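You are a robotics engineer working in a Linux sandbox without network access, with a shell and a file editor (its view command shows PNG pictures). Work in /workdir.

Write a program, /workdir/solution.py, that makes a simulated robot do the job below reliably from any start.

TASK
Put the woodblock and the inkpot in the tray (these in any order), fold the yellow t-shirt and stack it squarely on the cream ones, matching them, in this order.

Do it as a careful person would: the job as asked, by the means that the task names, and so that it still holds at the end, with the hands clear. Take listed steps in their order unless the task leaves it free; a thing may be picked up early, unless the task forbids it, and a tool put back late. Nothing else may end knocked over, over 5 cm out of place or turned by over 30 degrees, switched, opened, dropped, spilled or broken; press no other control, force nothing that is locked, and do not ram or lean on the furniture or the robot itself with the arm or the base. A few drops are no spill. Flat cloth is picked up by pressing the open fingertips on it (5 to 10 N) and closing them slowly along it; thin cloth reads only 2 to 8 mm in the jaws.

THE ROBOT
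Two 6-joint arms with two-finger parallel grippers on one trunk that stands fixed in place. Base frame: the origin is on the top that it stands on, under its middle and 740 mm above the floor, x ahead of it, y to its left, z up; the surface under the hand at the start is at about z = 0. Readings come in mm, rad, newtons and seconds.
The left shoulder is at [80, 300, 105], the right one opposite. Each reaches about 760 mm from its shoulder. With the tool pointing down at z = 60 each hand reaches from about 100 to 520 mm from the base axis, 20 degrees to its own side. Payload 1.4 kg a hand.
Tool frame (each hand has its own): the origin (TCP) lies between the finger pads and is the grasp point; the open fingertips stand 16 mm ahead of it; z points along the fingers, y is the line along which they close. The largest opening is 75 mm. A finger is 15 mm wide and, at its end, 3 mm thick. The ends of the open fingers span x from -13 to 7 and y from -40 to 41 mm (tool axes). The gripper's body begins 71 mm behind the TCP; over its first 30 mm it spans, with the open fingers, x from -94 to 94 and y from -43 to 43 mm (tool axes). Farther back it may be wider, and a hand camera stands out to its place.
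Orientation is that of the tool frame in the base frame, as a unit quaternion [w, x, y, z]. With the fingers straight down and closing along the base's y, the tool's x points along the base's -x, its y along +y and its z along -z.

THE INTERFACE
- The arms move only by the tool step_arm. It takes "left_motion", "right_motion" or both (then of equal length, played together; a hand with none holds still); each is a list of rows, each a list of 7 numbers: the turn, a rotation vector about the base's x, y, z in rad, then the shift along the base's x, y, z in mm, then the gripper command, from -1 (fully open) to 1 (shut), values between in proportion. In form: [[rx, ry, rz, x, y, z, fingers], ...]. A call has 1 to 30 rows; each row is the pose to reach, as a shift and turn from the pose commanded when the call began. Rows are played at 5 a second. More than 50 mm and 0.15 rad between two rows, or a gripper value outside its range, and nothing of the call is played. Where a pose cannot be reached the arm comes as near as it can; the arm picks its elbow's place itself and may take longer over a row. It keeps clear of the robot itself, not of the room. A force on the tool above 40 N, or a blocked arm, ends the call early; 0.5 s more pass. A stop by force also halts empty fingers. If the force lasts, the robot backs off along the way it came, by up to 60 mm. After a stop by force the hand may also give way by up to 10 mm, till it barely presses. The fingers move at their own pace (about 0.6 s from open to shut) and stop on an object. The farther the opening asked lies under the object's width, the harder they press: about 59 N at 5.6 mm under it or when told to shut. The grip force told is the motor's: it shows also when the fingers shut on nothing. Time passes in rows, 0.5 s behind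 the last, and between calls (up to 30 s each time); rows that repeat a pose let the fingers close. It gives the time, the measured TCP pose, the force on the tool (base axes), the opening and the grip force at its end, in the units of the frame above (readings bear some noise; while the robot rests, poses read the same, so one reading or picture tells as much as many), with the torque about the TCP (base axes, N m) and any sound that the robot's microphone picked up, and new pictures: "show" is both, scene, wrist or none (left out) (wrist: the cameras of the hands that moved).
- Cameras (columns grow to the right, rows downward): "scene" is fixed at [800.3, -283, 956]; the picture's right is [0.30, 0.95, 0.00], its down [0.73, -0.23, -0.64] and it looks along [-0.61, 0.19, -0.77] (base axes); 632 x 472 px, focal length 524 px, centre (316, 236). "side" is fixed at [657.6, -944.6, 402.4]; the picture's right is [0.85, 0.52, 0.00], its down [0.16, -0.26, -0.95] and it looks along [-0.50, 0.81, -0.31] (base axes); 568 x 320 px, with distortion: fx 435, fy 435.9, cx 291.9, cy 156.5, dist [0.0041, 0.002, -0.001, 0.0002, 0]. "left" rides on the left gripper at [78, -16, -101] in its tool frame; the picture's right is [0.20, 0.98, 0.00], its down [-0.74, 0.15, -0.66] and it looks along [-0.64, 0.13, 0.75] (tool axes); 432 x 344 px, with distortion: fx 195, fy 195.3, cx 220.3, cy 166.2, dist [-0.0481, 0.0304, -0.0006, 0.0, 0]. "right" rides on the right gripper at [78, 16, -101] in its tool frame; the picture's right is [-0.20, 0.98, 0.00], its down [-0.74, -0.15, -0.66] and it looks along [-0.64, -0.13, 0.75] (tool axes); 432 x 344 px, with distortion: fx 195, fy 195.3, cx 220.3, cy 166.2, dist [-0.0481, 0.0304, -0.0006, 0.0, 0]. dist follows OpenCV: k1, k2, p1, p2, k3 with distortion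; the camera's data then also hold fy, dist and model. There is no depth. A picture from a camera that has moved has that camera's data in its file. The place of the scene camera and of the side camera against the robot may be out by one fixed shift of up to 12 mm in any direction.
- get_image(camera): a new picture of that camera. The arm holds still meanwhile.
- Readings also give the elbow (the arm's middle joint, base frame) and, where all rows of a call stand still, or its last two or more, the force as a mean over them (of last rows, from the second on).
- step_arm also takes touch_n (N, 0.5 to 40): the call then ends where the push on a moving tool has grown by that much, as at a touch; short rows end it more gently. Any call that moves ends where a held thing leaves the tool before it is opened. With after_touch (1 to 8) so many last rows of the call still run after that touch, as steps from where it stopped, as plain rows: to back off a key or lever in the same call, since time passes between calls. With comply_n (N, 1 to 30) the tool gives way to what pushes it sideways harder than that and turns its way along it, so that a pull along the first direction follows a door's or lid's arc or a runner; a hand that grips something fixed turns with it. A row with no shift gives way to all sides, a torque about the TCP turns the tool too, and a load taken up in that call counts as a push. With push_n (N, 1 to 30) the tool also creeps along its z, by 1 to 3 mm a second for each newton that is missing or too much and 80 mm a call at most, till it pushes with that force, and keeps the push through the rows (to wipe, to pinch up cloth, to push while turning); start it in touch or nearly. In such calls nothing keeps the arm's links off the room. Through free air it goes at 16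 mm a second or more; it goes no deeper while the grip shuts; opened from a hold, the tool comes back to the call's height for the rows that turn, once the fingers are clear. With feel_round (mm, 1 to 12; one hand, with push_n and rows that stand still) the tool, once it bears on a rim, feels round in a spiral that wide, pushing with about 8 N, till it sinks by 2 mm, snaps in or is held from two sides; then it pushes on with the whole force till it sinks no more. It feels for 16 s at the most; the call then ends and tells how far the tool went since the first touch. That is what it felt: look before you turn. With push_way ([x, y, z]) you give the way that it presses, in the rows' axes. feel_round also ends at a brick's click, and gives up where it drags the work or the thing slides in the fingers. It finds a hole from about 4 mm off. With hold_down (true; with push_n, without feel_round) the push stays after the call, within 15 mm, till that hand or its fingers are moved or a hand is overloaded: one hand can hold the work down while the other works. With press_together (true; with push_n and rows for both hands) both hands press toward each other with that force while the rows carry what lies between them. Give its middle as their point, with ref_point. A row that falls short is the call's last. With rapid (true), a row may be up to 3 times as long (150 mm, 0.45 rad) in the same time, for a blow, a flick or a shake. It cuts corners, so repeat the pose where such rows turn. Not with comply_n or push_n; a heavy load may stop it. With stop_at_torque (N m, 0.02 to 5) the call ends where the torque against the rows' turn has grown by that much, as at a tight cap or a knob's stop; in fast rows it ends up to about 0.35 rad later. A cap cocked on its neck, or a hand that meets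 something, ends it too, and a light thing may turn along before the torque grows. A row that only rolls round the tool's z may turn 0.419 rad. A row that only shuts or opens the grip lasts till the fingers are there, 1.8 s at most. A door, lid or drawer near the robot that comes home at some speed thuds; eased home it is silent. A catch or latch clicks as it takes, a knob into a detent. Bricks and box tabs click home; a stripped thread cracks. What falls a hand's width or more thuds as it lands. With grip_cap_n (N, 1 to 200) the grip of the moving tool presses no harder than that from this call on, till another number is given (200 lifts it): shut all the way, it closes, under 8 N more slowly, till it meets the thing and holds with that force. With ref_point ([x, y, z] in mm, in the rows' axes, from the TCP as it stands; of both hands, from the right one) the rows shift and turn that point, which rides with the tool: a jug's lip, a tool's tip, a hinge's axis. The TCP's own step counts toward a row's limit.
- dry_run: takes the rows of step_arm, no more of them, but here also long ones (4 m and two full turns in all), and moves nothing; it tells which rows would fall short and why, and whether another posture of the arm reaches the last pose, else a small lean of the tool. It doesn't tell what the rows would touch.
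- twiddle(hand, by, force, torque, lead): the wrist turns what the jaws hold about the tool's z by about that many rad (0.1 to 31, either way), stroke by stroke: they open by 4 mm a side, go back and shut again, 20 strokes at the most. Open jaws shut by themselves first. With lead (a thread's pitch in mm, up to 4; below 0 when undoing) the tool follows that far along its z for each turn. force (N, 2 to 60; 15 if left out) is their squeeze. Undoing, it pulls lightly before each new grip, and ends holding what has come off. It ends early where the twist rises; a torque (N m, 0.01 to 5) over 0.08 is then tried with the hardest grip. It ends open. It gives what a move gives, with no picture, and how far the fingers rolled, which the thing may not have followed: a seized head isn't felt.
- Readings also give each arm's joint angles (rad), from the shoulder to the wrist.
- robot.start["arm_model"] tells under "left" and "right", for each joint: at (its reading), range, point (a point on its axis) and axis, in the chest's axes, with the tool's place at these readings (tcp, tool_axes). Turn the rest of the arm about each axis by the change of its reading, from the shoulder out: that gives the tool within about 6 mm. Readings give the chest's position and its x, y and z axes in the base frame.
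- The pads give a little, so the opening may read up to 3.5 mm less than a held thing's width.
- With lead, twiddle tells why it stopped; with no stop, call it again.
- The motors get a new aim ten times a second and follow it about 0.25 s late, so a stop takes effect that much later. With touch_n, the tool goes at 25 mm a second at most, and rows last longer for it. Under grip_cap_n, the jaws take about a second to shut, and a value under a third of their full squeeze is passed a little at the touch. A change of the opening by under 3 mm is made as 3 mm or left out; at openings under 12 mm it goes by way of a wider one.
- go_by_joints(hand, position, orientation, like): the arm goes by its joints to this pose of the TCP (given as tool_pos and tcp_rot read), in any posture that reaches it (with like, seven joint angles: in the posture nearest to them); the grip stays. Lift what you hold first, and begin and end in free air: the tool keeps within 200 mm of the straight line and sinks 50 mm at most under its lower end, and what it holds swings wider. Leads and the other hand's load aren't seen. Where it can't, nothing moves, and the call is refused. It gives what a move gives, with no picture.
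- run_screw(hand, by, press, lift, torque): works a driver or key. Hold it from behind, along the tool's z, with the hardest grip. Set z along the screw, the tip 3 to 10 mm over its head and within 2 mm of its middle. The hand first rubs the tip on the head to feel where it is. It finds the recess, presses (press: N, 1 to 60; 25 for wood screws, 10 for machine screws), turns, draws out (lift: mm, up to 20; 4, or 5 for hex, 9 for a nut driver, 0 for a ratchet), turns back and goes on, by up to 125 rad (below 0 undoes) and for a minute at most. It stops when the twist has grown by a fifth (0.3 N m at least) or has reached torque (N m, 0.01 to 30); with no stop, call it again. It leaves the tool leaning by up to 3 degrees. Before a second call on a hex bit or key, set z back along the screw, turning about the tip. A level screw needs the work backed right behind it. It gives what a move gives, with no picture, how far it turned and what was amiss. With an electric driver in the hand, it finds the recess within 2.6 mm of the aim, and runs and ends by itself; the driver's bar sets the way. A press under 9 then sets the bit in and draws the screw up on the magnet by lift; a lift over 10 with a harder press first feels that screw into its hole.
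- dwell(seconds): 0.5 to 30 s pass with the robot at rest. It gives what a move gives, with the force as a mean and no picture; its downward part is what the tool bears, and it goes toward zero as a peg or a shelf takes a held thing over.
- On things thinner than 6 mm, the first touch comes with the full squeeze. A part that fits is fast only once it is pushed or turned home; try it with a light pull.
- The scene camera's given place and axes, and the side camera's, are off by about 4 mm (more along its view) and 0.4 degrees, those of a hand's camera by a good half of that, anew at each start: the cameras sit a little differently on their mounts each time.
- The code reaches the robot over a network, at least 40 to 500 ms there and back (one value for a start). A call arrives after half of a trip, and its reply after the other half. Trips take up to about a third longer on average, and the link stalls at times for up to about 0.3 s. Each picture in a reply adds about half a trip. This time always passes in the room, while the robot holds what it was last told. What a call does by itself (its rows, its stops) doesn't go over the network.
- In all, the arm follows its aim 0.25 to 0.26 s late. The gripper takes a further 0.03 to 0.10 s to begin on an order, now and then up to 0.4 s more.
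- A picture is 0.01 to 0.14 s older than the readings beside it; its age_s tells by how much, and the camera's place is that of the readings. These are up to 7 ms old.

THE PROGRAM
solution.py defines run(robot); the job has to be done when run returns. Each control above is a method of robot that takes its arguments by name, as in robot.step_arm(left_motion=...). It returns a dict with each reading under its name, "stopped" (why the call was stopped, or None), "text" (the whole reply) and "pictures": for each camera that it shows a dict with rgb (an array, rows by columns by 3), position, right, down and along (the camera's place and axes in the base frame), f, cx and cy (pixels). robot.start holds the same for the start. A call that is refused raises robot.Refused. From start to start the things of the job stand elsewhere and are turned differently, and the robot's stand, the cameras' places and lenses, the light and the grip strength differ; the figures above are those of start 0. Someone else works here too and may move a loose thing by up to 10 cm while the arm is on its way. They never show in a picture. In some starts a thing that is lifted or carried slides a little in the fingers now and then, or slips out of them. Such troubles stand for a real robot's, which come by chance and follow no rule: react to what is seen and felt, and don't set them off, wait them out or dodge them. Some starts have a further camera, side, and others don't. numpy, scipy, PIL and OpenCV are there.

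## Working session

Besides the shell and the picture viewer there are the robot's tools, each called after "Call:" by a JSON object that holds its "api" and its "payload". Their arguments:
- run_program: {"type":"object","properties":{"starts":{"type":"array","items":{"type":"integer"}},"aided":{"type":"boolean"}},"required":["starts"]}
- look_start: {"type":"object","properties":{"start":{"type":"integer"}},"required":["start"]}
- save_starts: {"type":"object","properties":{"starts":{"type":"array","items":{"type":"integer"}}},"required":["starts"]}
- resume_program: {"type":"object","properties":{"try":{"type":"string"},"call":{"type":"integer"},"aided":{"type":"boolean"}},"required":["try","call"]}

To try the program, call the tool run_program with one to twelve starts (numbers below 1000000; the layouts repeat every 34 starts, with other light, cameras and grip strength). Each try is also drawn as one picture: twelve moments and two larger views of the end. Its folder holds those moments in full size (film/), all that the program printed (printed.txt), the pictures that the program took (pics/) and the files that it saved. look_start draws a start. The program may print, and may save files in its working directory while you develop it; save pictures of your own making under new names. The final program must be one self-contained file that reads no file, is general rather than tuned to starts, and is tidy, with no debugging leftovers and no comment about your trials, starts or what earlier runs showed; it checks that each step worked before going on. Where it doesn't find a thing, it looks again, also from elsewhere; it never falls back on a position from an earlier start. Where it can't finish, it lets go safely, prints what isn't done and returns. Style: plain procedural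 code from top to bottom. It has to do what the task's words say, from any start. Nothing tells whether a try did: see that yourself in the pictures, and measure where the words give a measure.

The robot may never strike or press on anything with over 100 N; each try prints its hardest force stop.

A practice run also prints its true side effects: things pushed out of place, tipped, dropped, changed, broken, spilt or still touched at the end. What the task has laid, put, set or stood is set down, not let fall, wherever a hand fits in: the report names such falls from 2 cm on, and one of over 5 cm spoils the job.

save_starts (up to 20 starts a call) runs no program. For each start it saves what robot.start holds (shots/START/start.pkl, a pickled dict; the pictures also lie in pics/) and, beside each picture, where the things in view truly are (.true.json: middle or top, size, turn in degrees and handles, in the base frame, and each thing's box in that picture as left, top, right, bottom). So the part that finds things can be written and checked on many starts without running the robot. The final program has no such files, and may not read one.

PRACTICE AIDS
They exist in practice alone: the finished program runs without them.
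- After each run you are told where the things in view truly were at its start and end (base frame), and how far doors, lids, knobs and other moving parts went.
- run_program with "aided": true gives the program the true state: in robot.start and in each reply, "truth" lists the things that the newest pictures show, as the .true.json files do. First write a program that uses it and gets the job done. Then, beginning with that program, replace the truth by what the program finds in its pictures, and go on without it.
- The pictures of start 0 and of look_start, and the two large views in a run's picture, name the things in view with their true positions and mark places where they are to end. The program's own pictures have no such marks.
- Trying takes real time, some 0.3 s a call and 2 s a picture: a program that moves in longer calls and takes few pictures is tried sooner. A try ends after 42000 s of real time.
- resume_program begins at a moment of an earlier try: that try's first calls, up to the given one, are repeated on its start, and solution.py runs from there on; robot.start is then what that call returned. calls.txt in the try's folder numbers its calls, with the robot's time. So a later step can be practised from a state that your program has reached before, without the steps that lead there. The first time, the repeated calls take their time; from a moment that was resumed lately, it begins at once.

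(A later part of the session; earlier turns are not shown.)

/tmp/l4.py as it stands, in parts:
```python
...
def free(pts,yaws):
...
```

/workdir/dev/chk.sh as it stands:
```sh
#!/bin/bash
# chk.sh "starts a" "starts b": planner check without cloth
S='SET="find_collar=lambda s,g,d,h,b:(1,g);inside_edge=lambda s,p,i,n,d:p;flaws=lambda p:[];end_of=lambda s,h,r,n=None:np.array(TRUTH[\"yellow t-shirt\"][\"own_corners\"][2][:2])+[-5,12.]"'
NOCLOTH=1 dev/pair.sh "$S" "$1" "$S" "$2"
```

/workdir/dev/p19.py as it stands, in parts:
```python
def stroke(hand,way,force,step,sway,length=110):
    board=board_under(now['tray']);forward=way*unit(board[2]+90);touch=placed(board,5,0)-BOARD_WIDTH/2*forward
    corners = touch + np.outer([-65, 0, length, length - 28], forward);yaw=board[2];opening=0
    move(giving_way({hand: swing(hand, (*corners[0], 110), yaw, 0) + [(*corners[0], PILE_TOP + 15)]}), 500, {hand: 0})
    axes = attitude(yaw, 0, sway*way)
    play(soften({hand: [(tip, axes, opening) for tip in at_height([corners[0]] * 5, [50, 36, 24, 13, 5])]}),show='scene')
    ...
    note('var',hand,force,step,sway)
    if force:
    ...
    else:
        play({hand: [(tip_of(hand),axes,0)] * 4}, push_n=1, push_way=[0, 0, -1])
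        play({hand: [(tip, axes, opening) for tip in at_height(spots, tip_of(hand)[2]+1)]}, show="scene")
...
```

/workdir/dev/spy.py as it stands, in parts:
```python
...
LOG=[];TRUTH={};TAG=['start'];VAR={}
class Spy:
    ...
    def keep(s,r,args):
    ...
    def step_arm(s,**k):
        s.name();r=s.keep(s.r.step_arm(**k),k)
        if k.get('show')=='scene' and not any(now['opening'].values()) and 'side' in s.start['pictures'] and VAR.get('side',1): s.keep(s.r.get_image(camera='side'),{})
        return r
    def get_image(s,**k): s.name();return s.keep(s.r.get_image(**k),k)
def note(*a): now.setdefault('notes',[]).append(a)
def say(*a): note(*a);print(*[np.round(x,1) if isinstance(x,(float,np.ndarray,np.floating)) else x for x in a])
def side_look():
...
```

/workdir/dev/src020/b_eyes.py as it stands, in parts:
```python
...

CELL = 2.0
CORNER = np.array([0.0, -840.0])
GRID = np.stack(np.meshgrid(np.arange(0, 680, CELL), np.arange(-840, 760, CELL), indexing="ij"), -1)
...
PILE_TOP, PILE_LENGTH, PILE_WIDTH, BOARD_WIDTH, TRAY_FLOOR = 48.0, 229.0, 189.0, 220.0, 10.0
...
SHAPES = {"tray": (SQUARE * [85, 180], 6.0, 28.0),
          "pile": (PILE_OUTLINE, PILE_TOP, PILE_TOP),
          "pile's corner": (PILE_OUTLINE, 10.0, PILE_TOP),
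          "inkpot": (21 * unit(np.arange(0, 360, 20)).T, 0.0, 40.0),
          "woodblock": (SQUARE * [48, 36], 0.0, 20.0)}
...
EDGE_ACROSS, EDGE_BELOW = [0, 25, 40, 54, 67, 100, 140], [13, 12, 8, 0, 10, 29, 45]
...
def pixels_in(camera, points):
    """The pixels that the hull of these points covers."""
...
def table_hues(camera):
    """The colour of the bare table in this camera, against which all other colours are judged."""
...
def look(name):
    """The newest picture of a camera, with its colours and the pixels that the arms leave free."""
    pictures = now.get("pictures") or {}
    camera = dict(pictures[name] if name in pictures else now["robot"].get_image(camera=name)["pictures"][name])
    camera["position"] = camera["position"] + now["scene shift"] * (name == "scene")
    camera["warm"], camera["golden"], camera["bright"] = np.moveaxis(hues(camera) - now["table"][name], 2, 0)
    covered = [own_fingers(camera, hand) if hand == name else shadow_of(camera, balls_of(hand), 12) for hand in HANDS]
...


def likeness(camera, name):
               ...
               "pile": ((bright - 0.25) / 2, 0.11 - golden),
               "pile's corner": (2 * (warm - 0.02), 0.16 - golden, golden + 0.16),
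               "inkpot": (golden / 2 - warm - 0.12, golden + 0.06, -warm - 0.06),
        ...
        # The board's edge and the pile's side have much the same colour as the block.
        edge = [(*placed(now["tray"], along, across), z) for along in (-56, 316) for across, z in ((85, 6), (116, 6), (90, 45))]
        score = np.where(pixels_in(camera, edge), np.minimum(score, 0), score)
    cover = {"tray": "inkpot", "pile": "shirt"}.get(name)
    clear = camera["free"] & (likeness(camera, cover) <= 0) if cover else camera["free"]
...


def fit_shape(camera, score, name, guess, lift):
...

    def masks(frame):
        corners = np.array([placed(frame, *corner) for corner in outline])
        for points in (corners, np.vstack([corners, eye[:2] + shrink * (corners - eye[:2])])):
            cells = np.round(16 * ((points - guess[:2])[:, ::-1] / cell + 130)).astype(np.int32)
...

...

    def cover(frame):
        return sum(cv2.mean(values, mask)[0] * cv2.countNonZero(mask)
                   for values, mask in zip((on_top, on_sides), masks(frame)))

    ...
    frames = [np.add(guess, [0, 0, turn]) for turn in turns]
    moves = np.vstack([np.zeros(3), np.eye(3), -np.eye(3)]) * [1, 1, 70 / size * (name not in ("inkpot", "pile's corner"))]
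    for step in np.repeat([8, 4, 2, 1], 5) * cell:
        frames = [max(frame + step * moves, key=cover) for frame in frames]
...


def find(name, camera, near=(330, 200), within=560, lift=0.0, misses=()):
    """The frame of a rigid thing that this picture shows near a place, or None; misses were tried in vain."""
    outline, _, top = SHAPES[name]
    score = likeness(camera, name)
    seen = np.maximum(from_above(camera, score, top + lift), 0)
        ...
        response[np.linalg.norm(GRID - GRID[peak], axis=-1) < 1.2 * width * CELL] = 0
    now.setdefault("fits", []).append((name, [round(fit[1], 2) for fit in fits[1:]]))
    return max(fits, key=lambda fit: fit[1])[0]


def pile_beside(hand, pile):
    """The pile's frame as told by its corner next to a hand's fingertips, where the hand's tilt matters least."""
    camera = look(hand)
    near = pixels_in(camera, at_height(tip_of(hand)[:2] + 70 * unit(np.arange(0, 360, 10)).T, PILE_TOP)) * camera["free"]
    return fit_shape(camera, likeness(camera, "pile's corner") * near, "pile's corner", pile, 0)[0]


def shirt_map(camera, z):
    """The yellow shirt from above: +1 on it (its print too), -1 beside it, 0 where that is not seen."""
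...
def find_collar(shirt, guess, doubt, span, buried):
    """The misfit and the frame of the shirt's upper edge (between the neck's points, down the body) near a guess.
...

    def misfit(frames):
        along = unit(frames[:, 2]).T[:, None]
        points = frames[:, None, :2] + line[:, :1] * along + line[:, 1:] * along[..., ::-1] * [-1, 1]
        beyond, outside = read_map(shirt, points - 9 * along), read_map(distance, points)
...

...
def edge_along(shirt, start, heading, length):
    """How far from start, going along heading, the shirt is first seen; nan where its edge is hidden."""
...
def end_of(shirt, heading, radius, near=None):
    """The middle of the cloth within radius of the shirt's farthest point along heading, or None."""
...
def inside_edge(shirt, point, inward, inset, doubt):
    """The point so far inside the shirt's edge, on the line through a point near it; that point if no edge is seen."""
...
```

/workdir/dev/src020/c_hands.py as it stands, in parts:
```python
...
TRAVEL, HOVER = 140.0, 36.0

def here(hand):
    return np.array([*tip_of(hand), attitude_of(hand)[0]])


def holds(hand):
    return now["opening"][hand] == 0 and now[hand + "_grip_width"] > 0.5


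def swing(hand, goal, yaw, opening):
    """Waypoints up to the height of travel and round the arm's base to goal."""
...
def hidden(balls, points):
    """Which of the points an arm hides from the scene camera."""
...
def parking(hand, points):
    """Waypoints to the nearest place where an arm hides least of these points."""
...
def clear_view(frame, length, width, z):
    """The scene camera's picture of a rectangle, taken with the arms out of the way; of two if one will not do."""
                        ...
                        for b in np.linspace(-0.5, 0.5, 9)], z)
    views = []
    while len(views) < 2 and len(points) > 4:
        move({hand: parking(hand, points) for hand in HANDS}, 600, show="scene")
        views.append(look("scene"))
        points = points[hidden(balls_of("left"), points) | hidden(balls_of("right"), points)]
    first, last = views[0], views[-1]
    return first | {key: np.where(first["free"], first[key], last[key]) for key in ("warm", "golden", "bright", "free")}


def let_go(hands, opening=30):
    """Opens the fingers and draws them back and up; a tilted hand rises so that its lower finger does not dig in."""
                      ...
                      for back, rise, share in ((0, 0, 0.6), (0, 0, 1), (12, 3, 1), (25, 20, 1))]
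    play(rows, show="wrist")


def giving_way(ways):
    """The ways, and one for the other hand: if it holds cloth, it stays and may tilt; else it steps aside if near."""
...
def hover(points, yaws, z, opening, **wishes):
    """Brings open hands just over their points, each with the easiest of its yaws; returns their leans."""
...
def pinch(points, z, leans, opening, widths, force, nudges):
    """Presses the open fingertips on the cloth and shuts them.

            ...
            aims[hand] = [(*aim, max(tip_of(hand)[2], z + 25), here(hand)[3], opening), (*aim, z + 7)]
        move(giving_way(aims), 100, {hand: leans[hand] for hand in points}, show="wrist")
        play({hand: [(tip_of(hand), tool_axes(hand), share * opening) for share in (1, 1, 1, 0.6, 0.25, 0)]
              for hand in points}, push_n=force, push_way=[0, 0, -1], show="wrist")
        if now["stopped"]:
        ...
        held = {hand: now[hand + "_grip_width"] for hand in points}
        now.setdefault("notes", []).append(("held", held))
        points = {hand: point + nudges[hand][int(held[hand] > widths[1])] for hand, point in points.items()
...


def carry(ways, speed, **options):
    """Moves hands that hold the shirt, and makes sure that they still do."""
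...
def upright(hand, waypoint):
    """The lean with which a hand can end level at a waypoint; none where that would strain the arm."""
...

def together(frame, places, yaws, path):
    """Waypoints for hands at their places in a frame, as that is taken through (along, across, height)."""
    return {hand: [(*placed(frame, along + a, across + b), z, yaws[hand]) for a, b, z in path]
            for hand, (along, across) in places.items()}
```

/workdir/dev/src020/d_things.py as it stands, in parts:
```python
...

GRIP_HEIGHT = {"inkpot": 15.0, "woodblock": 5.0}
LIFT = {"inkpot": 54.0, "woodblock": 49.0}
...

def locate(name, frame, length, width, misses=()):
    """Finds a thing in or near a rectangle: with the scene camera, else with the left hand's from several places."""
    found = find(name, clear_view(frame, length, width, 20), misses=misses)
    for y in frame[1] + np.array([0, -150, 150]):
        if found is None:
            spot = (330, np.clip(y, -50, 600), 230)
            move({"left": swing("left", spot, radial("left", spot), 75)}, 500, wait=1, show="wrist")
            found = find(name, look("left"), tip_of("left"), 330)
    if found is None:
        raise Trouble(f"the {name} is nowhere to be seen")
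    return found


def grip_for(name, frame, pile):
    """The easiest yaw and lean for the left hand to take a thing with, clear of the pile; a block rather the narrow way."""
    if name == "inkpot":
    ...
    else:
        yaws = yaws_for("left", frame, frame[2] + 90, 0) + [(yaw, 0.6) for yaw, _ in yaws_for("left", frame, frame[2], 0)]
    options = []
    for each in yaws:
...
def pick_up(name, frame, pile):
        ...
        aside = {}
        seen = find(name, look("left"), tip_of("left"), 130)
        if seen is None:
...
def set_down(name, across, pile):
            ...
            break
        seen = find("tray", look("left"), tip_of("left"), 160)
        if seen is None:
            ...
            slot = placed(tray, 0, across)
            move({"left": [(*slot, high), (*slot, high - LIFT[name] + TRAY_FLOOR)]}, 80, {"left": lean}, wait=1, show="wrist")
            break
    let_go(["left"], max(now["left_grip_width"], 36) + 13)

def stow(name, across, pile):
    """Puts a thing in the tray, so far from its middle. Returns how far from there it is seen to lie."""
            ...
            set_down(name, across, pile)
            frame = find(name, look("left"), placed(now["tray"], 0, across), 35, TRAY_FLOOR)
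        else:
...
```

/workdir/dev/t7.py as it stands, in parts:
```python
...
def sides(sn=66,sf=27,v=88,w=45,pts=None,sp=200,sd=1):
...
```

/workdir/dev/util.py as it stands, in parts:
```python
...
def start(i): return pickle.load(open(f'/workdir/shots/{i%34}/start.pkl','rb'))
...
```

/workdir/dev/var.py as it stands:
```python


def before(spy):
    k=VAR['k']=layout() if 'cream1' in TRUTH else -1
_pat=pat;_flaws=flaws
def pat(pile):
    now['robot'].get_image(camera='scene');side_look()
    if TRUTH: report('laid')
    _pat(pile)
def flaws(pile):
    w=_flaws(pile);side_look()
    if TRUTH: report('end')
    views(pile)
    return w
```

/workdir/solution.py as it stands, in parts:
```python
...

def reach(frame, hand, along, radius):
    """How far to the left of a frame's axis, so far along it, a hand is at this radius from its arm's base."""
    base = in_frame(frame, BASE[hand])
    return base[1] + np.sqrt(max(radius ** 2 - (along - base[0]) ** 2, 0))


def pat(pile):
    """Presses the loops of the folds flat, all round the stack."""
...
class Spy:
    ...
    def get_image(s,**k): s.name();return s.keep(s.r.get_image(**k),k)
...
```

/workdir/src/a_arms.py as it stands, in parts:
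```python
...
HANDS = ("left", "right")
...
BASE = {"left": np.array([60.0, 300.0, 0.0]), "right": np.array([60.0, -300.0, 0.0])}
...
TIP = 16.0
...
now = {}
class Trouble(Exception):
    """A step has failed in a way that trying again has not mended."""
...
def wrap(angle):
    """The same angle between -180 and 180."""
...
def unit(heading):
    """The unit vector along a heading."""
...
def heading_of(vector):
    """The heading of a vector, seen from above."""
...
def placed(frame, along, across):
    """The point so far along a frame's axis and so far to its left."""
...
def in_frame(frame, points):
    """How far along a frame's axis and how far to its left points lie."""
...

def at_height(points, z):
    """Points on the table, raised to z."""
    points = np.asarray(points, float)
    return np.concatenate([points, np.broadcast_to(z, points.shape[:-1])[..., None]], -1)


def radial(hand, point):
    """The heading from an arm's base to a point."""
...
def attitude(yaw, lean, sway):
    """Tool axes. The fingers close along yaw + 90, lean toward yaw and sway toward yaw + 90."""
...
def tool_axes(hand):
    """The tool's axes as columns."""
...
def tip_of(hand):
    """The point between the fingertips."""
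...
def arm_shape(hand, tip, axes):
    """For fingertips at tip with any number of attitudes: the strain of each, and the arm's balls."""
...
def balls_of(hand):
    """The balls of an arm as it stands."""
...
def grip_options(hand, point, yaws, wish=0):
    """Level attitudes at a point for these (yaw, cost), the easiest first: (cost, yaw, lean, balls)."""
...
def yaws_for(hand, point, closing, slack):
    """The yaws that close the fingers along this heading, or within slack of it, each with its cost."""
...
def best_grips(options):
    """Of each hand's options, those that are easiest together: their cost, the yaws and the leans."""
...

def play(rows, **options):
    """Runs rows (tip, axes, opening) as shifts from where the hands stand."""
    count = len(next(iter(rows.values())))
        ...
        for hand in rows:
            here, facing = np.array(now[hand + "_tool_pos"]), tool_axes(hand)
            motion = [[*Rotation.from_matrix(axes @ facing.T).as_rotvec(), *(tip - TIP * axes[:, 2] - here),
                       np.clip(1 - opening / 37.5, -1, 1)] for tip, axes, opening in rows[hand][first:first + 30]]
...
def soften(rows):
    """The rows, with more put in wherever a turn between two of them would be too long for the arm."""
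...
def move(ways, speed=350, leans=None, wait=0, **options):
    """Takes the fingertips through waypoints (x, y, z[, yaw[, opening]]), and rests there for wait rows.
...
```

```bash
cd /workdir; cat > /tmp/sub.py <<'E'
def sub(path, pairs):
    s=open(path).read()
    for a,b in pairs:
        assert s.count(a)==1,(path,a,s.count(a))
        s=s.replace(a,b)
    open(path,'w').write(s)
E
python3 - <<'E'
import sys;sys.path.insert(0,'/tmp');from sub import sub
sub('src/a_arms.py',[
('''            here, facing = np.array(now[hand + "_tool_pos"]), tool_axes(hand)
            motion = [[*Rotation.from_matrix(axes @ facing.T).as_rotvec(), *(tip - TIP * axes[:, 2] - here),''',
'''            start, facing = np.array(now[hand + "_tool_pos"]), tool_axes(hand)
            motion = [[*Rotation.from_matrix(axes @ facing.T).as_rotvec(), *(tip - TIP * axes[:, 2] - start),'''),
])
sub('src/b_eyes.py',[
('CELL = 2.0\n','# Maps show the table from above, on this grid.\nCELL = 2.0\n'),
('''def at_height(points, z):
    points = np.asarray(points, float)
    return np.concatenate([points, np.broadcast_to(z, points.shape[:-1])[..., None]], -1)


''',''),
('''    """The newest picture of a camera, with its colours and the pixels that the arms leave free."""
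    pictures = now.get("pictures") or {}
    camera = dict(pictures[name] if name in pictures else now["robot"].get_image(camera=name)["pictures"][name])
    camera["position"] = camera["position"] + now["scene shift"] * (name == "scene")
''','''    """The newest picture of a camera, with its colours, its field (middle, radius) and what the arms leave free."""
    pictures = now["pictures"] if name in now["pictures"] else now["robot"].get_image(camera=name)["pictures"]
    camera = dict(pictures[name])
    camera["position"] = camera["position"] + now["scene shift"] * (name == "scene")
    camera["field"] = (tip_of(name), 330) if name in HANDS else (BASE["left"] + [270, -100, 0], 560)
'''),
('(2 * (warm - 0.02), 0.16','(2 * (warm - 0.04), 0.16'),
('''        edge = [(*placed(now["tray"], along, across), z) for along in (-56, 316) for across, z in ((85, 6), (116, 6), (90, 45))]
''','''        edge = [(*placed(now["tray"], along, across), z)
                for along in (-56, 316) for across, z in ((85, 6), (116, 6), (90, 45))]
'''),
('''    def masks(frame):
''','''    def masks(frame):
        """The thing's top, and its top with its sides."""
'''),
('''    def cover(frame):
''','''    def cover(frame):
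        """Its top must have its colour; its sides, which may lie in shade, count for less."""
'''),
('''    moves = np.vstack([np.zeros(3), np.eye(3), -np.eye(3)]) * [1, 1, 70 / size * (name not in ("inkpot", "pile's corner"))]
''','''    may_turn = name not in ("inkpot", "pile's corner")
    moves = np.vstack([np.zeros(3), np.eye(3), -np.eye(3)]) * [1, 1, 70 / size * may_turn]
'''),
('''def find(name, camera, near=(330, 200), within=560, lift=0.0, misses=()):
    """The frame of a rigid thing that this picture shows near a place, or None; misses were tried in vain."""
    outline, _, top = SHAPES[name]
''','''def find(name, camera, field=None, lift=0.0, misses=()):
    """The frame of a rigid thing that this picture shows within a field, or None; misses were tried in vain."""
    outline, _, top = SHAPES[name]
    near, within = field or camera["field"]
'''),
('''for fit in fits[1:]]))
''','''for fit in fits[1:]]))  # dev
'''),
('''    near = pixels_in(camera, at_height(tip_of(hand)[:2] + 70 * unit(np.arange(0, 360, 10)).T, PILE_TOP)) * camera["free"]
''','''    circle = at_height(tip_of(hand)[:2] + 70 * unit(np.arange(0, 360, 10)).T, PILE_TOP)
    near = pixels_in(camera, circle) * camera["free"]
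'''),
('''    def misfit(frames):
''','''    def misfit(frames):
        """The mean distance from the line in each of these frames to the edge that is seen."""
'''),
])
sub('src/c_hands.py',[
('def here(hand):\n','def here(hand):\n    """Where a hand stands, as a waypoint."""\n'),
('def holds(hand):\n','def holds(hand):\n    """Whether a hand is shut on something."""\n'),
('''    views = []
    while len(views) < 2 and len(points) > 4:
        move({hand: parking(hand, points) for hand in HANDS}, 600, show="scene")
        views.append(look("scene"))
        points = points[hidden(balls_of("left"), points) | hidden(balls_of("right"), points)]
    first, last = views[0], views[-1]
    return first | {key: np.where(first["free"], first[key], last[key]) for key in ("warm", "golden", "bright", "free")}
''','''    pictures = []
    while len(pictures) < 2 and len(points) > 4:
        move({hand: parking(hand, points) for hand in HANDS}, 600, show="scene")
        pictures.append(look("scene"))
        points = points[hidden(balls_of("left"), points) | hidden(balls_of("right"), points)]
    first, last = pictures[0], pictures[-1]
    return first | {key: np.where(first["free"], first[key], last[key]) for key in ("warm", "golden", "bright", "free")}


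def views(frame, length, width, z):
    """Pictures of a rectangle, as many as it takes: the scene camera's, then a hand's from several places."""
    yield clear_view(frame, length, width, z)
    hand = "left" if frame[1] > -100 else "right"
    for y in frame[1] + np.array([0, -150, 150]):
        spot = (330, np.clip(y, BASE[hand][1] - 350, BASE[hand][1] + 300), 230)
        move(giving_way({hand: swing(hand, spot, radial(hand, spot), 75)}), 500, wait=1, show="wrist")
        yield look(hand)


def locate(name, frame, length, width, misses=()):
    """The frame of a rigid thing that is expected in or near a rectangle."""
    for camera in views(frame, length, width, 20):
        found = find(name, camera, misses=misses)
        if found is not None:
            return found
    raise Trouble(f"the {name} is nowhere to be seen")
'''),
('''    play(rows, show="wrist")
''','''    play(rows, **options)
'''),
('def let_go(hands, opening=30):','def let_go(hands, opening, **options):'),
('''{hand: leans[hand] for hand in points}, show="wrist")''','''{hand: leans[hand] for hand in points})'''),
('''push_way=[0, 0, -1], show="wrist")''','''push_way=[0, 0, -1])'''),
('''append(("held", held))''','''append(("held", held))  # dev'''),
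('''

def together(frame, places, yaws, path):
    """Waypoints for hands at their places in a frame, as that is taken through (along, across, height)."""
    return {hand: [(*placed(frame, along + a, across + b), z, yaws[hand]) for a, b, z in path]
            for hand, (along, across) in places.items()}
''','''

def reach(frame, hand, along, radius):
    """How far to the left of a frame's axis, so far along it, a hand is at this radius from its arm's base."""
    base = in_frame(frame, BASE[hand])
    return base[1] + np.sqrt(max(radius ** 2 - (along - base[0]) ** 2, 0))
'''),
])
sub('src/d_things.py',[
('GRIP_HEIGHT = ','# How high above its foot each thing is gripped, and how far it is lifted to pass over the tray\'s rim.\nGRIP_HEIGHT = '),
('''def locate(name, frame, length, width, misses=()):
    """Finds a thing in or near a rectangle: with the scene camera, else with the left hand's from several places."""
    found = find(name, clear_view(frame, length, width, 20), misses=misses)
    for y in frame[1] + np.array([0, -150, 150]):
        if found is None:
            spot = (330, np.clip(y, -50, 600), 230)
            move({"left": swing("left", spot, radial("left", spot), 75)}, 500, wait=1, show="wrist")
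            found = find(name, look("left"), tip_of("left"), 330)
    if found is None:
        raise Trouble(f"the {name} is nowhere to be seen")
    return found


''',''),
('''to take a thing with, clear of the pile; a block rather the narrow way."""''','''to take a thing with, clear of the pile."""'''),
('''        yaws = yaws_for("left", frame, frame[2] + 90, 0) + [(yaw, 0.6) for yaw, _ in yaws_for("left", frame, frame[2], 0)]
''','''        the_long_way = [(yaw, 0.6) for yaw, _ in yaws_for("left", frame, frame[2], 0)]
        yaws = yaws_for("left", frame, frame[2] + 90, 0) + the_long_way
'''),
('find(name, look("left"), tip_of("left"), 130)','find(name, look("left"), (tip_of("left"), 130))'),
('find("tray", look("left"), tip_of("left"), 160)','find("tray", look("left"), (tip_of("left"), 160))'),
('''            move({"left": [(*slot, high), (*slot, high - LIFT[name] + TRAY_FLOOR)]}, 80, {"left": lean}, wait=1, show="wrist")
''','''            move({"left": [(*slot, high), (*slot, high - LIFT[name] + TRAY_FLOOR)]}, 80, {"left": lean}, wait=1)
'''),
('''max(now["left_grip_width"], 36) + 13)''','''max(now["left_grip_width"], 36) + 13, show="wrist")'''),
('find(name, look("left"), placed(now["tray"], 0, across), 35, TRAY_FLOOR)','find(name, look("left"), (placed(now["tray"], 0, across), 35), TRAY_FLOOR)'),
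])
E
cat > src/e_shirt.py <<'E'


# ---------------------------------------------------------------- the shirt

# From the shirt's middle: where its shoulders are held (and how far inside its edge), and the line of the left fold.
SHOULDERS, INSET, FOLD_LINE = {"left": 111.0, "right": -128.0}, 5.0, 87.0
# The halved shirt: its length, how far from its ends the hands take it, and how far to the pile's right it lies.
LENGTH, FROM_END, SHIFT = 228.0, {"left": 27.0, "right": 79.0}, 42.0
# The hands' way that halves the shirt: how far beyond the collar's place, how high above the pile, what share
# of HEM_LAG the right hand stays behind, and what share of HEM_SLANT both keep to the left.
HALVING = [(70, 420, 1, 1), (170, 370, 1, 0.7), (258, 307, 1, 0.2), (266, 228, 0.3, 0), (256, 217, 0.3, 0)]
HEM_LAG, HEM_SLANT = 45.0, 35.0
# The hands' way that folds the sides: how far left of the pile's middle, how high above it, and the left one's lag.
FOLDING = [(60, 372, 16), (40, 295, 16), (-106, 162, 8), (-101, 154, 8), (61, 28, 0), (71, 12, 0)]
LAST_HOLD = FOLDING[-1][0]
# The heading along which the cuff that is taken sticks out of the heap.
SLEEVE_HEADING = 108.0


def see_shirt(frame, length, width, z):
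    """A map of the shirt, which is expected in or near this rectangle."""
    for camera in views(frame, length, width, z):
        shirt = shirt_map(camera, z)
        if (shirt > 0).sum() > 1000:
            return shirt
    raise Trouble("the shirt is nowhere to be seen")


def find_cuff():
    """The end of the heap's sleeve that lies toward the left arm."""
    heap = GRID[shirt_map(now["overview"], 20) > 0]
    if len(heap) < 1000:
        heap = GRID[see_shirt(BASE["right"] + [240, -150, 0], 400, 600, 20) > 0]
    return end_of(see_shirt((*heap.mean(0), 0), 300, 340, 3), SLEEVE_HEADING, 32)


def take_cuff():
    """Pinches the middle of that sleeve's cuff with the right hand. Returns where."""
    for _ in range(3):
        expected = find_cuff()
        yaw = min(15, radial("right", expected) + 80)
        leans = hover({"right": expected}, {"right": [(yaw, 0)]}, 0, 34)
        corner = end_of(shirt_map(look("right"), 3), SLEEVE_HEADING, 32, expected)
        if corner is not None and np.linalg.norm(corner - expected) < 45:
            cuff = corner + 20 * unit(SLEEVE_HEADING + 97)
            pinch({"right": cuff}, 0, leans, 34, (1.5, 9), 8, {"right": [-8 * unit(SLEEVE_HEADING)] * 2})
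            return cuff
    raise Trouble("the sleeve is not to be seen")


def drag_out(pile):
    """Drags the heap by its sleeve till it lies beside the pile, which draws the collar and the shoulders out.

    Returns the frame in which the collar is to be expected.
    """
    cuff, yaw = take_cuff(), here("right")[3]
    # A heap near the robot is first drawn outward, so that the right hand finds room at its shoulder.
    outward = max(270 - cuff[0], 0)
    beside_pile = min(placed(pile, -70, -62)[1], max(cuff[1] + 290, -40))
    end = np.array([372 + 0.27 * outward, max(beside_pile, cuff[1] + 220)])
    first = cuff + 60 * unit(95 if cuff[0] > 230 or cuff[1] > -300 else 50)
    second = (335 + 0.66 * outward, max(first[1] + 30, end[1] - 178 - 0.15 * outward))
    # The sleeve stays taut as it comes down, so that its cuff does not fall on the shoulder.
    low, last_leg = 16 + np.clip(in_frame(pile, end)[1] + 180, 0, PILE_TOP), unit(58)
    spots = [(*first, 190), (*second, 145), (*(end - 80 * last_leg), 128), (*(end - 28 * last_leg), low + 40),
             (*end, low)]
    # On its way the hand turns as far as its wrist allows, which takes the twist out of the sleeve.
    way = [(*cuff, 190, yaw)] + [(*spot, min(radial("right", spot) + 108, yaw + 170)) for spot in spots]
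    aside = [here("left"), here("left"), (290, max(end[1] + 270, 220), 170, 0)]
    carry({"right": way, "left": aside}, 250, leans=upright("right", way[-1]))
    let_go(["right"], 40)
    return np.array([*end, 0]) - [150, 175, 6] + outward * np.array([-0.25, 0.25, -0.14])


def see_collar(guess):
    """The frame of the collar, which is expected near guess."""
    for camera in views((*placed(guess, 70, 0), guess[2]), 240, 460, 4):
        misfit, collar = find_collar(shirt_map(camera, 4), guess, np.array([50, 50, 22]), (-128, 128), 12)
        now.setdefault("notes", []).append(("collar1", misfit, collar, guess))  # dev
        if misfit < 6:
            return collar
    raise Trouble("the collar is not to be seen")


def shoulder_point(collar, across):
    """A point just inside the shirt's upper edge, so far from its middle, and the heading from the edge inward."""
    inward = collar[2] - np.sign(across) * 25
    return placed(collar, np.interp(abs(across), EDGE_ACROSS, EDGE_BELOW), across) + INSET * unit(inward), inward


def aim_at_shoulder(hand, collar):
    """Where to pinch a shoulder, as the hand that hovers over it sees it."""
    shirt = shirt_map(look(hand), 4) * (np.linalg.norm(GRID - tip_of(hand)[:2], axis=-1) < 125)
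    closer = find_collar(shirt, collar, np.array([17, 17, 5]), (-125, 125), 4.5)[1]
    now.setdefault("notes", []).append(("collar2", 0, in_frame(collar, closer)))  # dev
    return inside_edge(shirt, *shoulder_point(closer, SHOULDERS[hand]), INSET, 20)


def take_shoulders(collar, target):
    """Pinches both shoulders, with yaws that also serve for laying the shirt down with its collar at target."""
    points, yaws, nudges = {}, {}, {}
    for hand, across in SHOULDERS.items():
        points[hand], inward = shoulder_point(collar, across)
        end = (*placed(target, *in_frame(collar, points[hand])), PILE_TOP)
        yaws[hand] = [(yaw, cost + grip_options(hand, end, [(yaw + target[2] - collar[2], 0)])[0][0])
                      for yaw, cost in yaws_for(hand, points[hand], inward + 10 * (hand == "left"), 25)]
        to_neck = unit(heading_of(collar[:2] - points[hand]))
        nudges[hand] = (5 * to_neck + 7 * unit(inward), 8 * to_neck - 4 * unit(inward))
    leans = hover(points, yaws, 0, 60)
    pinch({hand: aim_at_shoulder(hand, collar) for hand in HANDS}, 0, leans, 28, (1.1, 3.6), 8, nudges)


def halve(target):
    """Hangs the shirt from its shoulders and lays it down, its collar at target and its lower half under its chest.

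    Returns the frame in which the collar has been laid.
    """
    line = tip_of("left") - tip_of("right")
    places = {hand: shoulder_point((0, 0, 0), across)[0] for hand, across in SHOULDERS.items()}
    between = places["left"] - places["right"]
    taut = (np.linalg.norm(line[:2]) - np.linalg.norm(between)) / 2 + 2
    ways = {}
    # The hem hangs narrower than it is, and its right part touches down later, beside the pile.
    for hand, outward, lag in (("left", 1, 0), ("right", -1, HEM_LAG)):
        below, across = places[hand] + [0, outward * taut]
        yaw = here(hand)[3] + target[2] + heading_of(between) - heading_of(line)
        first = max(10 - lag, reach(target - [0, 0, 90], hand, -across - HEM_SLANT, 225))
        path = [(first, HEM_SLANT, 495 - below), (first, HEM_SLANT, 440 - below)]
        path += [(max(along - behind * lag, first + 45), slant * HEM_SLANT, height - below)
                 for along, height, behind, slant in HALVING]
        path += [(below + 18, 0, 28), (below, 0, 8)]
        path = [(*placed(target, along, across + aside), PILE_TOP + height, yaw) for along, aside, height in path]
        ways[hand] = [tip_of(hand) + [0, 0, 90], (370, tip_of(hand)[1], 440), (340, path[0][1], path[0][2])] + path
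    leans = best_grips({hand: grip_options(hand, way[-2][:3], [(way[-2][3], 0)]) for hand, way in ways.items()})[2]
    carry({hand: ways[hand][:4] for hand in HANDS}, 300, wait=3)
    carry({hand: ways[hand][4:-3] for hand in HANDS}, 200, wait=1)
    carry({hand: ways[hand][-3:-1] for hand in HANDS}, 200, leans=leans)
    carry({hand: ways[hand][-1:] for hand in HANDS}, 100, leans=leans)
    heading = heading_of(tip_of("left") - tip_of("right")) - heading_of(between)
    collar = np.mean([placed((*tip_of(hand)[:2], heading), *-places[hand]) for hand in HANDS], 0)
    let_go(HANDS, 34)
    return np.append(collar, heading)


def halved_length(collar):
    """How far from its collar the halved shirt's fold lies."""
    shirt = see_shirt((*placed(collar, LENGTH / 2, 0), collar[2]), 280, 360, PILE_TOP + 10)
    lengths = [320 - edge_along(shirt, placed(collar, 320, across), collar[2] + 180, 200) for across in (0, 60, 90)]
    now.setdefault("notes", []).append(("lengths", lengths, collar))  # dev
    length = np.nanmedian(lengths + [LENGTH])
    if abs(length - LENGTH) > 65:
        raise Trouble("the shirt has not come to lie in half")
    return length


def take_side(collar, length, offsets):
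    """Pinches the halved shirt through all its layers on the line of its left fold. Returns the frame of its middle."""
    ends = []
    for hand, end, inward, inset, least in (("left", length, -1, 27, 3.0), ("right", 0, 1, 52, 3.8)):
        point = placed(collar, end + inward * FROM_END[hand], FOLD_LINE + offsets[hand])
        leans = hover({hand: point}, {hand: yaws_for(hand, point, collar[2] + 90, 15)}, PILE_TOP, 60, right=18)
        closer = inside_edge(shirt_map(look(hand), PILE_TOP + 10), point, collar[2] + 90 - 90 * inward, inset, 22)
        now.setdefault("notes", []).append(("aim", hand, in_frame(collar, point), in_frame(collar, closer)))  # dev
        point += 0.8 * (closer - point)
        pinch({hand: point}, PILE_TOP, leans, 60, (least, 60), 10, {hand: [12 * inward * unit(collar[2])] * 2})
        ends.append(in_frame(collar, point)[0] - inward * FROM_END[hand])
    return np.array([*placed(collar, np.mean(ends), 0), collar[2]])


def fold_sides(middle, pile, offsets):
    """Hangs the halved shirt from the line of its left fold and lays it on the pile, both sides under its middle."""
    ways = {}
    # The end without the sleeve touches down later, so its hand stays behind the other.
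    for hand, taut, lags in (("left", 2, True), ("right", -8, False)):
        along, held = in_frame(middle, tip_of(hand))
        spots = [(*placed(middle, along, held - aside), height) for aside, height in ((20, 100), (50, 300))]
        spots += [(*placed(pile, along + taut, across + lag * lags + offsets[hand]), height)
                  for across, height, lag in FOLDING]
        ways[hand] = [(x, y, PILE_TOP + height, here(hand)[3] + pile[2] - middle[2]) for x, y, height in spots]
    # The right hand ends upright; the left one makes room.
    leans = upright("right", ways["right"][-1])
    carry({hand: ways[hand][:3] for hand in HANDS}, 250, wait=5)
    carry({hand: ways[hand][3:5] for hand in HANDS}, 200, wait=1)
    carry({hand: ways[hand][5:7] for hand in HANDS}, 200, leans=leans)
    carry({hand: ways[hand][7:] for hand in HANDS}, 100, leans=leans)
    let_go(HANDS, 24)


def pat(pile):
    """Presses the loops of the folds flat, all round the stack."""
    spots = [placed(pile, *spot) for spot in ((-50, 68), (20, 68), (84, 68), (84, 0), (84, -68), (20, -68), (-50, -68))]
    for hand in HANDS:
        mine = [spot for spot in spots if (hand == "left") == (np.linalg.norm(spot - BASE["left"][:2]) < 530)]
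        if mine:
            hover({hand: mine[0]}, {hand: [(radial(hand, mine[0]), 0)]}, PILE_TOP + 30, 30)
            move({hand: [(*spot, PILE_TOP + height, radial(hand, spot))
                         for spot in mine for height in (66, 8, 8, 8, 66, 66)]}, 350)


def flaws(pile):
    """What is seen to be wrong with the folded shirt's outline, in words; empty if it is neat."""
    camera = clear_view(pile, 330, 300, PILE_TOP + 6)
    shirt = np.minimum(shirt_map(camera, PILE_TOP + 6), shirt_map(camera, PILE_TOP + 20))
    points = in_frame(pile, GRID[shirt > 0])
    if len(points) < 2000:
        return ["it is not seen on the pile"]
    low, high = np.percentile(points, [0.1, 99.9], axis=0)
    size = np.array([PILE_LENGTH, PILE_WIDTH])
    fill = cv2.contourArea(cv2.convexHull(points.astype(np.float32))) / np.prod(high - low)
    now.setdefault("notes", []).append(("outline", low, high, fill * 100))  # dev
    checks = {"its size is not that of the pile": abs(high - low - size).max() > 25,
              "its edges are not those of the pile": max(abs(low + size / 2).max(), abs(high - size / 2).max()) > 25,
              "it is not square": fill < 0.84}
    return [words for words, wrong in checks.items() if wrong]


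def sight_pile(pile):
    """Each hand looks at the pile's corner where it will lay the shirt.

    Returns how far the scene camera is out, and how far to the left of that each hand has to aim.
    """
    errors = {}
    for hand, along in (("left", 80), ("right", -60)):
        point = placed(pile, along, LAST_HOLD)
        yaws = yaws_for(hand, point, pile[2] + 90, 15)
        if grip_options(hand, (*point, PILE_TOP + 18), yaws)[0][0] < 2:
            hover({hand: point}, {hand: yaws}, PILE_TOP - 18, 75)
            error = in_frame(pile, pile_beside(hand, pile))
            now.setdefault("notes", []).append(("sight", hand, error, pile.copy()))  # dev
            errors |= {hand: error} if np.linalg.norm(error) < 42 else {}
    mean = 0.9 * np.mean(list(errors.values()) or [[0, 0]], 0)
    offsets = {hand: 0.9 * errors[hand][1] - mean[1] if hand in errors else 0.0 for hand in HANDS}
    return np.append(placed(pile, *mean) - pile[:2], 0), offsets
E
cat > src/f_run.py <<'E'


# ---------------------------------------------------------------- the board that bears the tray and the pile

def survey(tray):
    """Looks over the board round this frame. Returns the frames of the tray and the pile."""
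    now["overview"] = clear_view((*placed(tray, 130, 60), 0), 380, 420, 30)
    seen = find("tray", now["overview"])
    tray = now["tray"] = locate("tray", tray, 200, 300) if seen is None else seen
    pile = find("pile", now["overview"], (placed(tray, 190, 0), 150))
    return tray, locate("pile", (*placed(tray, 190, 0), 0), 300, 300) if pile is None else pile


def board_under(tray, balance):
    """The frame of the point, so far from the tray, that the loaded board balances on when it is pushed."""
    return np.array([*placed(tray, balance, 0), tray[2]])


def push_board(board, goal, extra):
    """Pushes the board by its side with shut fingers, one stroke toward goal and extra beyond. Returns that stroke."""
    along, across = in_frame(board, goal)
    way, whole = np.sign(across), abs(across) + extra
    length = whole / np.ceil(whole / 125)
    forward = np.clip(along / abs(across), -0.27, 0.27) * unit(board[2]) + way * unit(board[2] + 90)
    # The board goes only a little slantwise, so on a long way it is steered toward its goal.
    bearing = wrap(heading_of(goal[:2] - board[:2]) - 90 * way)
    heading = goal[2] + np.clip(np.clip(goal[2], bearing - 5, bearing + 5) - goal[2], -whole / 25, whole / 25)
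    steer = np.clip(280 * (heading - board[2]) / length, -10, 22)
    touch = placed(board, way * steer, 0) - BOARD_WIDTH / 2 * forward
    corners = touch + np.outer([-52, 0, length, length - 28], forward)
    # The hand is tilted away from the pile, and its fingertips glide on the table.
    poses = list(product(HANDS, (0, -10, 10, 20)))
    costs = [abs(lean) / 50 + sum(arm_shape(hand, tip, attitude(board[2], lean, 15 * way))[0]
                                  for tip in at_height(corners[::2], HOVER)) for hand, lean in poses]
    hand, lean = poses[np.argmin(costs)]
    axes = attitude(board[2], lean, 15 * way)
    way_in = swing(hand, (*corners[0], 110), board[2], 0) + [(*corners[0], PILE_TOP + 15)]
    move(giving_way({hand: way_in}), 500, {hand: lean})
    play(soften({hand: [(tip, axes, 0) for tip in at_height([corners[0]] * 5, [50, 36, 24, 13, 5])]}))
    is_down = tip_of(hand)[2] < 20 and not now["stopped"]
    if is_down:
        legs = [np.linspace(a, b, count) for a, b, count in zip(corners, corners[1:], (5, int(length / 7) + 2, 3))]
        spots = at_height(np.vstack([corners[0], *legs]), tip_of(hand)[2])
        play({hand: [(tip, tool_axes(hand), 0) for tip in spots]}, push_n=1, push_way=[0, 0, -1])
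    play({hand: [(tip_of(hand) + [0, 0, rise], tool_axes(hand), rise / 2) for rise in (15, 45)]})
    now.setdefault("notes", []).append(("push", hand, lean, min(costs), length * forward))  # dev
    return length * forward * is_down


def slide_board(tray, balance, may_overshoot=False):
    """Slides the board till the tray on it stands at this frame."""
    goal, board = board_under(tray, balance), board_under(now["tray"], balance)
    extra, first = 14, in_frame(board, goal)[1]
    for _ in range(10):
        lack = in_frame(board, goal)[1]
        if abs(lack) < 20 or may_overshoot and lack * first < 0:
            return
        stroke = push_board(board, goal, extra)
        now["tray"] = locate("tray", now["tray"] + [*stroke, 0], 140, 260)
        before, board = board, board_under(now["tray"], balance)
        # The fingers fall short by about as much on each stroke.
        extra = np.clip(np.linalg.norm(stroke) - abs(in_frame(before, board)[1]), 0, 60)
        now.setdefault("notes", []).append(("slid", in_frame(board, goal), board[2] - goal[2]))  # dev
    raise Trouble("the board does not slide to its place")


def bring_near(frames, room):
    """Slides the board, by room at most, till the right hand reaches across the pile, the first of the frames on it.

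    Returns these frames as they lie then.
    """
    slant = np.clip(-10, frames[0][2] - 12, frames[0][2])
    lack = min(room, -reach(np.append(placed(frames[0], -42, 68), slant), "right", 0, 485))
    if lack < 45:
        return frames
    before = now["tray"] = locate("tray", now["tray"], 140, 240)
    slide_board(before + [*(lack * unit(slant - 90)), 0], BALANCE, may_overshoot=True)
    return [np.append(placed(now["tray"], *in_frame(before, frame)), frame[2] + now["tray"][2] - before[2])
            for frame in frames]


# ---------------------------------------------------------------- the job

def put_down():
    """Lowers whatever the hands still hold onto what lies below, and lets go."""
    for hand in filter(holds, HANDS):
        along, across = in_frame(now["tray"], tip_of(hand))
        low = 15 + (abs(across) < 130) * (PILE_TOP if along > 60 else TRAY_FLOOR)
        move({hand: [(*tip_of(hand)[:2], min(tip_of(hand)[2], low))]}, 150)
    for hand in filter(holds, HANDS):
        let_go([hand], 65)


def stack_shirt(tray, pile):
    """Folds the shirt in half and then on both sides, on the pile; a far board is moved over for that, and back."""
    room = -in_frame(tray, find_cuff())[1] - BOARD_WIDTH / 2 - 195
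    try:
        bring_near([pile], room)
        pile = survey(now["tray"])[1]
        shift, offsets = sight_pile(pile)
        tray, pile, now["tray"], now["scene shift"] = tray + shift, pile + shift, now["tray"] + shift, shift
        target = np.append(placed(pile, -LENGTH / 2 - 10, -SHIFT), pile[2])
        now.setdefault("notes", []).append(("target", target, PILE_TOP, 1))  # dev
        take_shoulders(see_collar(drag_out(pile)), target)
        pile, collar = bring_near([pile, halve(target)], np.inf)
        middle = take_side(collar, halved_length(collar), offsets)
        fold_sides(middle, pile, offsets)
        pat(pile)
        wrong = flaws(pile)
    finally:
        put_down()
        slide_board(tray, BALANCE_WITH_SHIRT)
    if wrong:
        raise Trouble(f"the shirt is not neat: {', '.join(wrong)}")


def run(robot):
    now.update(robot.start, robot=robot, scene=robot.start["pictures"]["scene"], opening=dict.fromkeys(HANDS, 75.0))
    now["table"] = {name: table_hues(robot.start["pictures"][name]) for name in ("scene", *HANDS)}
    now["scene shift"] = np.zeros(3)
    left_to_do = ["put the inkpot in the tray", "put the woodblock in the tray", "fold and stack the shirt"]
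    try:
        tray = find("tray", look("scene"))
        pile = survey(locate("tray", np.array([250, 100, 0]), 300, 600) if tray is None else tray)[1]
        across = -40
        for name in ("inkpot", "woodblock"):
            across = np.copysign(40, -stow(name, across, pile))
            left_to_do.pop(0)
        play({"left": [(tip_of("left") + [0, 0, 10], tool_axes("left"), 60)]}, grip_cap_n=200)
        stack_shirt(*survey(now["tray"]))
    except (Trouble, robot.Refused) as trouble:
        put_down()
        print(f"Stopped: {trouble}. Not done: {'; '.join(left_to_do)}.")
E
python3 - <<'E'
import sys;sys.path.insert(0,'/tmp');from sub import sub
sub('/workdir/src/f_run.py',[('''

def survey(tray):''','''

# How far from the tray the loaded board balances when it is pushed.
BALANCE, BALANCE_WITH_SHIRT = 104.0, 122.0


def survey(tray):'''),
('"""The frame of the point, so far from the tray, that the loaded board balances on when it is pushed."""','"""The board\'s frame, at the point where it balances."""')])
E
cat > dev/build.sh <<'E'
#!/bin/bash
# build.sh [extra parts]: solution.py = src + extras; without extras the '# dev' lines are left out
cd /workdir; if [ $# = 0 ]; then cat src/[a-f]_*.py | grep -v '  # dev$' > solution.py; else cat src/[a-f]_*.py "$@" > solution.py; fi; wc -l solution.py
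E
awk 'length>120 && !/# dev$/{print FILENAME": "FNR": "length}' src/*.py; python3 -m pyflakes --version; cat dev/pair.sh
```

```text
#!/bin/bash
# pair.sh "env a" "starts a" "env b" "starts b"
cd /workdir; export Q=1
(eval "$1 OUT=/tmp/o0.png python3 dev/sim.py $2" >/tmp/a.txt 2>&1 & eval "$3 OUT=/tmp/o1.png python3 dev/sim.py $4" >/tmp/b.txt 2>&1; wait); cat /tmp/a.txt /tmp/b.txt | grep -v "strain {}"
[ -z "$NOCLOTH" ] && python3 -c "
import cv2,numpy as np
cv2.imwrite('/workdir/pics/m.png',np.vstack([cv2.imread('/tmp/o%d.png'%k) for k in (0,1)]))"
true
python3.13: No module named pyflakes
```

```bash
cd /workdir; python3 - <<'E'
import sys;sys.path.insert(0,'/tmp');from sub import sub
sub('/workdir/src/f_run.py',[('''    for hand in filter(holds, HANDS):
        along, across = in_frame(now["tray"], tip_of(hand))
        low = 15 + (abs(across) < 130) * (PILE_TOP if along > 60 else TRAY_FLOOR)
        move({hand: [(*tip_of(hand)[:2], min(tip_of(hand)[2], low))]}, 150)
    for hand in filter(holds, HANDS):
        let_go([hand], 65)
''','''    ways = {}
    for hand in filter(holds, HANDS):
        along, across = in_frame(now["tray"], tip_of(hand))
        low = 15 + (abs(across) < 130) * (PILE_TOP if along > 60 else TRAY_FLOOR)
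        ways[hand] = [(*tip_of(hand)[:2], min(tip_of(hand)[2], low))]
    if ways:
        move(ways, 150)
        let_go(ways, 65)
''')])
sub('/workdir/dev/spy.py',[('''        s.name();r=s.keep(s.r.step_arm(**k),k)
''','''        s.name()
        if 'show' not in k:
            if TAG[0] in('halve.carry','fold_sides.carry') and not any(now['opening'].values()) and sum(e['tag']==TAG[0] and 'scene' in e['r']['cams'] for e in LOG)<2 and len(k['left_motion'])<30: k['show']='scene'
            elif TAG[0].endswith('.pinch') and k.get('push_n'): k['show']='wrist'
        r=s.keep(s.r.step_arm(**k),k)
''')])
E
cat > /tmp/lint.py <<'E'
import ast,sys,builtins
src=open('/workdir/solution.py').read();t=ast.parse(src)
names=[n for n in ast.walk(t) if isinstance(n,ast.Name)]
loads={n.id for n in names if isinstance(n.ctx,ast.Load)}
top=set()
for n in t.body:
    if isinstance(n,(ast.FunctionDef,ast.ClassDef)): top.add(n.name)
    elif isinstance(n,ast.Assign): top|={x.id for a in n.targets for x in ast.walk(a) if isinstance(x,ast.Name)}
    elif isinstance(n,(ast.Import,ast.ImportFrom)): top|={a.asname or a.name for a in n.names}
print('unused top',top-loads)
for f in t.body:
    if isinstance(f,ast.FunctionDef):
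        st={n.id for n in ast.walk(f) if isinstance(n,ast.Name) and isinstance(n.ctx,ast.Store)}|{n.arg for n in ast.walk(f) if isinstance(n,ast.arg)}|{n.name for n in ast.walk(f) if isinstance(n,(ast.FunctionDef,ast.ExceptHandler)) and n is not f}
        ld={n.id for n in ast.walk(f) if isinstance(n,ast.Name) and isinstance(n.ctx,ast.Load)}
        if st-ld-{'_'}: print(f.name,'unused',st-ld-{'_'})
        if ld-st-top-set(dir(builtins)): print(f.name,'undefined',ld-st-top-set(dir(builtins)))
        if st&top: print(f.name,'shadows',st&top)
        if not ast.get_docstring(f): print(f.name,'no doc')
E
cp /tmp/lint.py dev/lint.py; cp /tmp/sub.py dev/sub.py; dev/build.sh; python3 dev/lint.py; dev/build.sh dev/spy.py dev/piles.py dev/var.py; time N="push slid" dev/chk.sh "9 21 7 14 22 24 5 23 10" "3 13 17 33 2 6 29 19"
```

```text
1184 solution.py
unused top {'run'}
parking shadows {'reach'}
run no doc
1266 solution.py
TROUBLE TypeError('views() takes 1 positional argument but 4 were given') [1238, 1193, 1159, 858, 846]
start 9 time 34.2 calls 17 cpu 3.3 {} 

TROUBLE TypeError('views() takes 1 positional argument but 4 were given') [1238, 1193, 1159, 858, 846]
start 21 time 34.6 calls 17 cpu 3.2 {} 

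TROUBLE TypeError('views() takes 1 positional argument but 4 were given') [1238, 1193, 1159, 858, 846]
start 7 time 29.4 calls 15 cpu 2.7 {} 

TROUBLE TypeError('views() takes 1 positional argument but 4 were given') [1238, 1193, 1159, 858, 846]
start 14 time 28.6 calls 15 cpu 2.7 {} 

TROUBLE TypeError('views() takes 1 positional argument but 4 were given') [1238, 1193, 1159, 858, 846]
start 22 time 28.4 calls 15 cpu 2.6 {} 

TROUBLE TypeError('views() takes 1 positional argument but 4 were given') [1238, 1193, 1159, 858, 846]
start 24 time 29.2 calls 15 cpu 2.7 {} 

TROUBLE TypeError('views() takes 1 positional argument but 4 were given') [1238, 1193, 1159, 858, 846]
start 5 time 28.6 calls 15 cpu 2.5 {} 

TROUBLE TypeError('views() takes 1 positional argument but 4 were given') [1238, 1193, 1159, 858, 846]
start 23 time 28.6 calls 15 cpu 2.5 {} 

TROUBLE TypeError('views() takes 1 positional argument but 4 were given') [1238, 1193, 1159, 858, 846]
start 10 time 29.6 calls 15 cpu 2.6 {} 

TROUBLE TypeError('views() takes 1 positional argument but 4 were given') [1238, 1193, 1159, 858, 846]
start 3 time 28.6 calls 15 cpu 2.7 {} 

TROUBLE TypeError('views() takes 1 positional argument but 4 were given') [1238, 1193, 1159, 858, 846]
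start 13 time 34.0 calls 17 cpu 3.2 {} 

TROUBLE TypeError('views() takes 1 positional argument but 4 were given') [1238, 1193, 1159, 858, 846]
start 17 time 29.0 calls 15 cpu 2.6 {} 

TROUBLE TypeError('views() takes 1 positional argument but 4 were given') [1238, 1193, 1159, 858, 846]
start 33 time 29.0 calls 15 cpu 2.6 {} 

TROUBLE TypeError('views() takes 1 positional argument but 4 were given') [1238, 1193, 1159, 858, 846]
start 2 time 28.8 calls 15 cpu 2.6 {} 

TROUBLE TypeError('views() takes 1 positional argument but 4 were given') [1238, 1193, 1159, 858, 846]
start 6 time 28.8 calls 15 cpu 2.6 {} 

TROUBLE TypeError('views() takes 1 positional argument but 4 were given') [1238, 1193, 1159, 858, 846]
start 29 time 29.6 calls 15 cpu 2.6 {} 

TROUBLE TypeError('views() takes 1 positional argument but 4 were given') [1238, 1193, 1159, 858, 846]
start 19 time 29.8 calls 15 cpu 2.5 {} 

real	0m28.309s
user	0m49.757s
sys	0m2.159s
```

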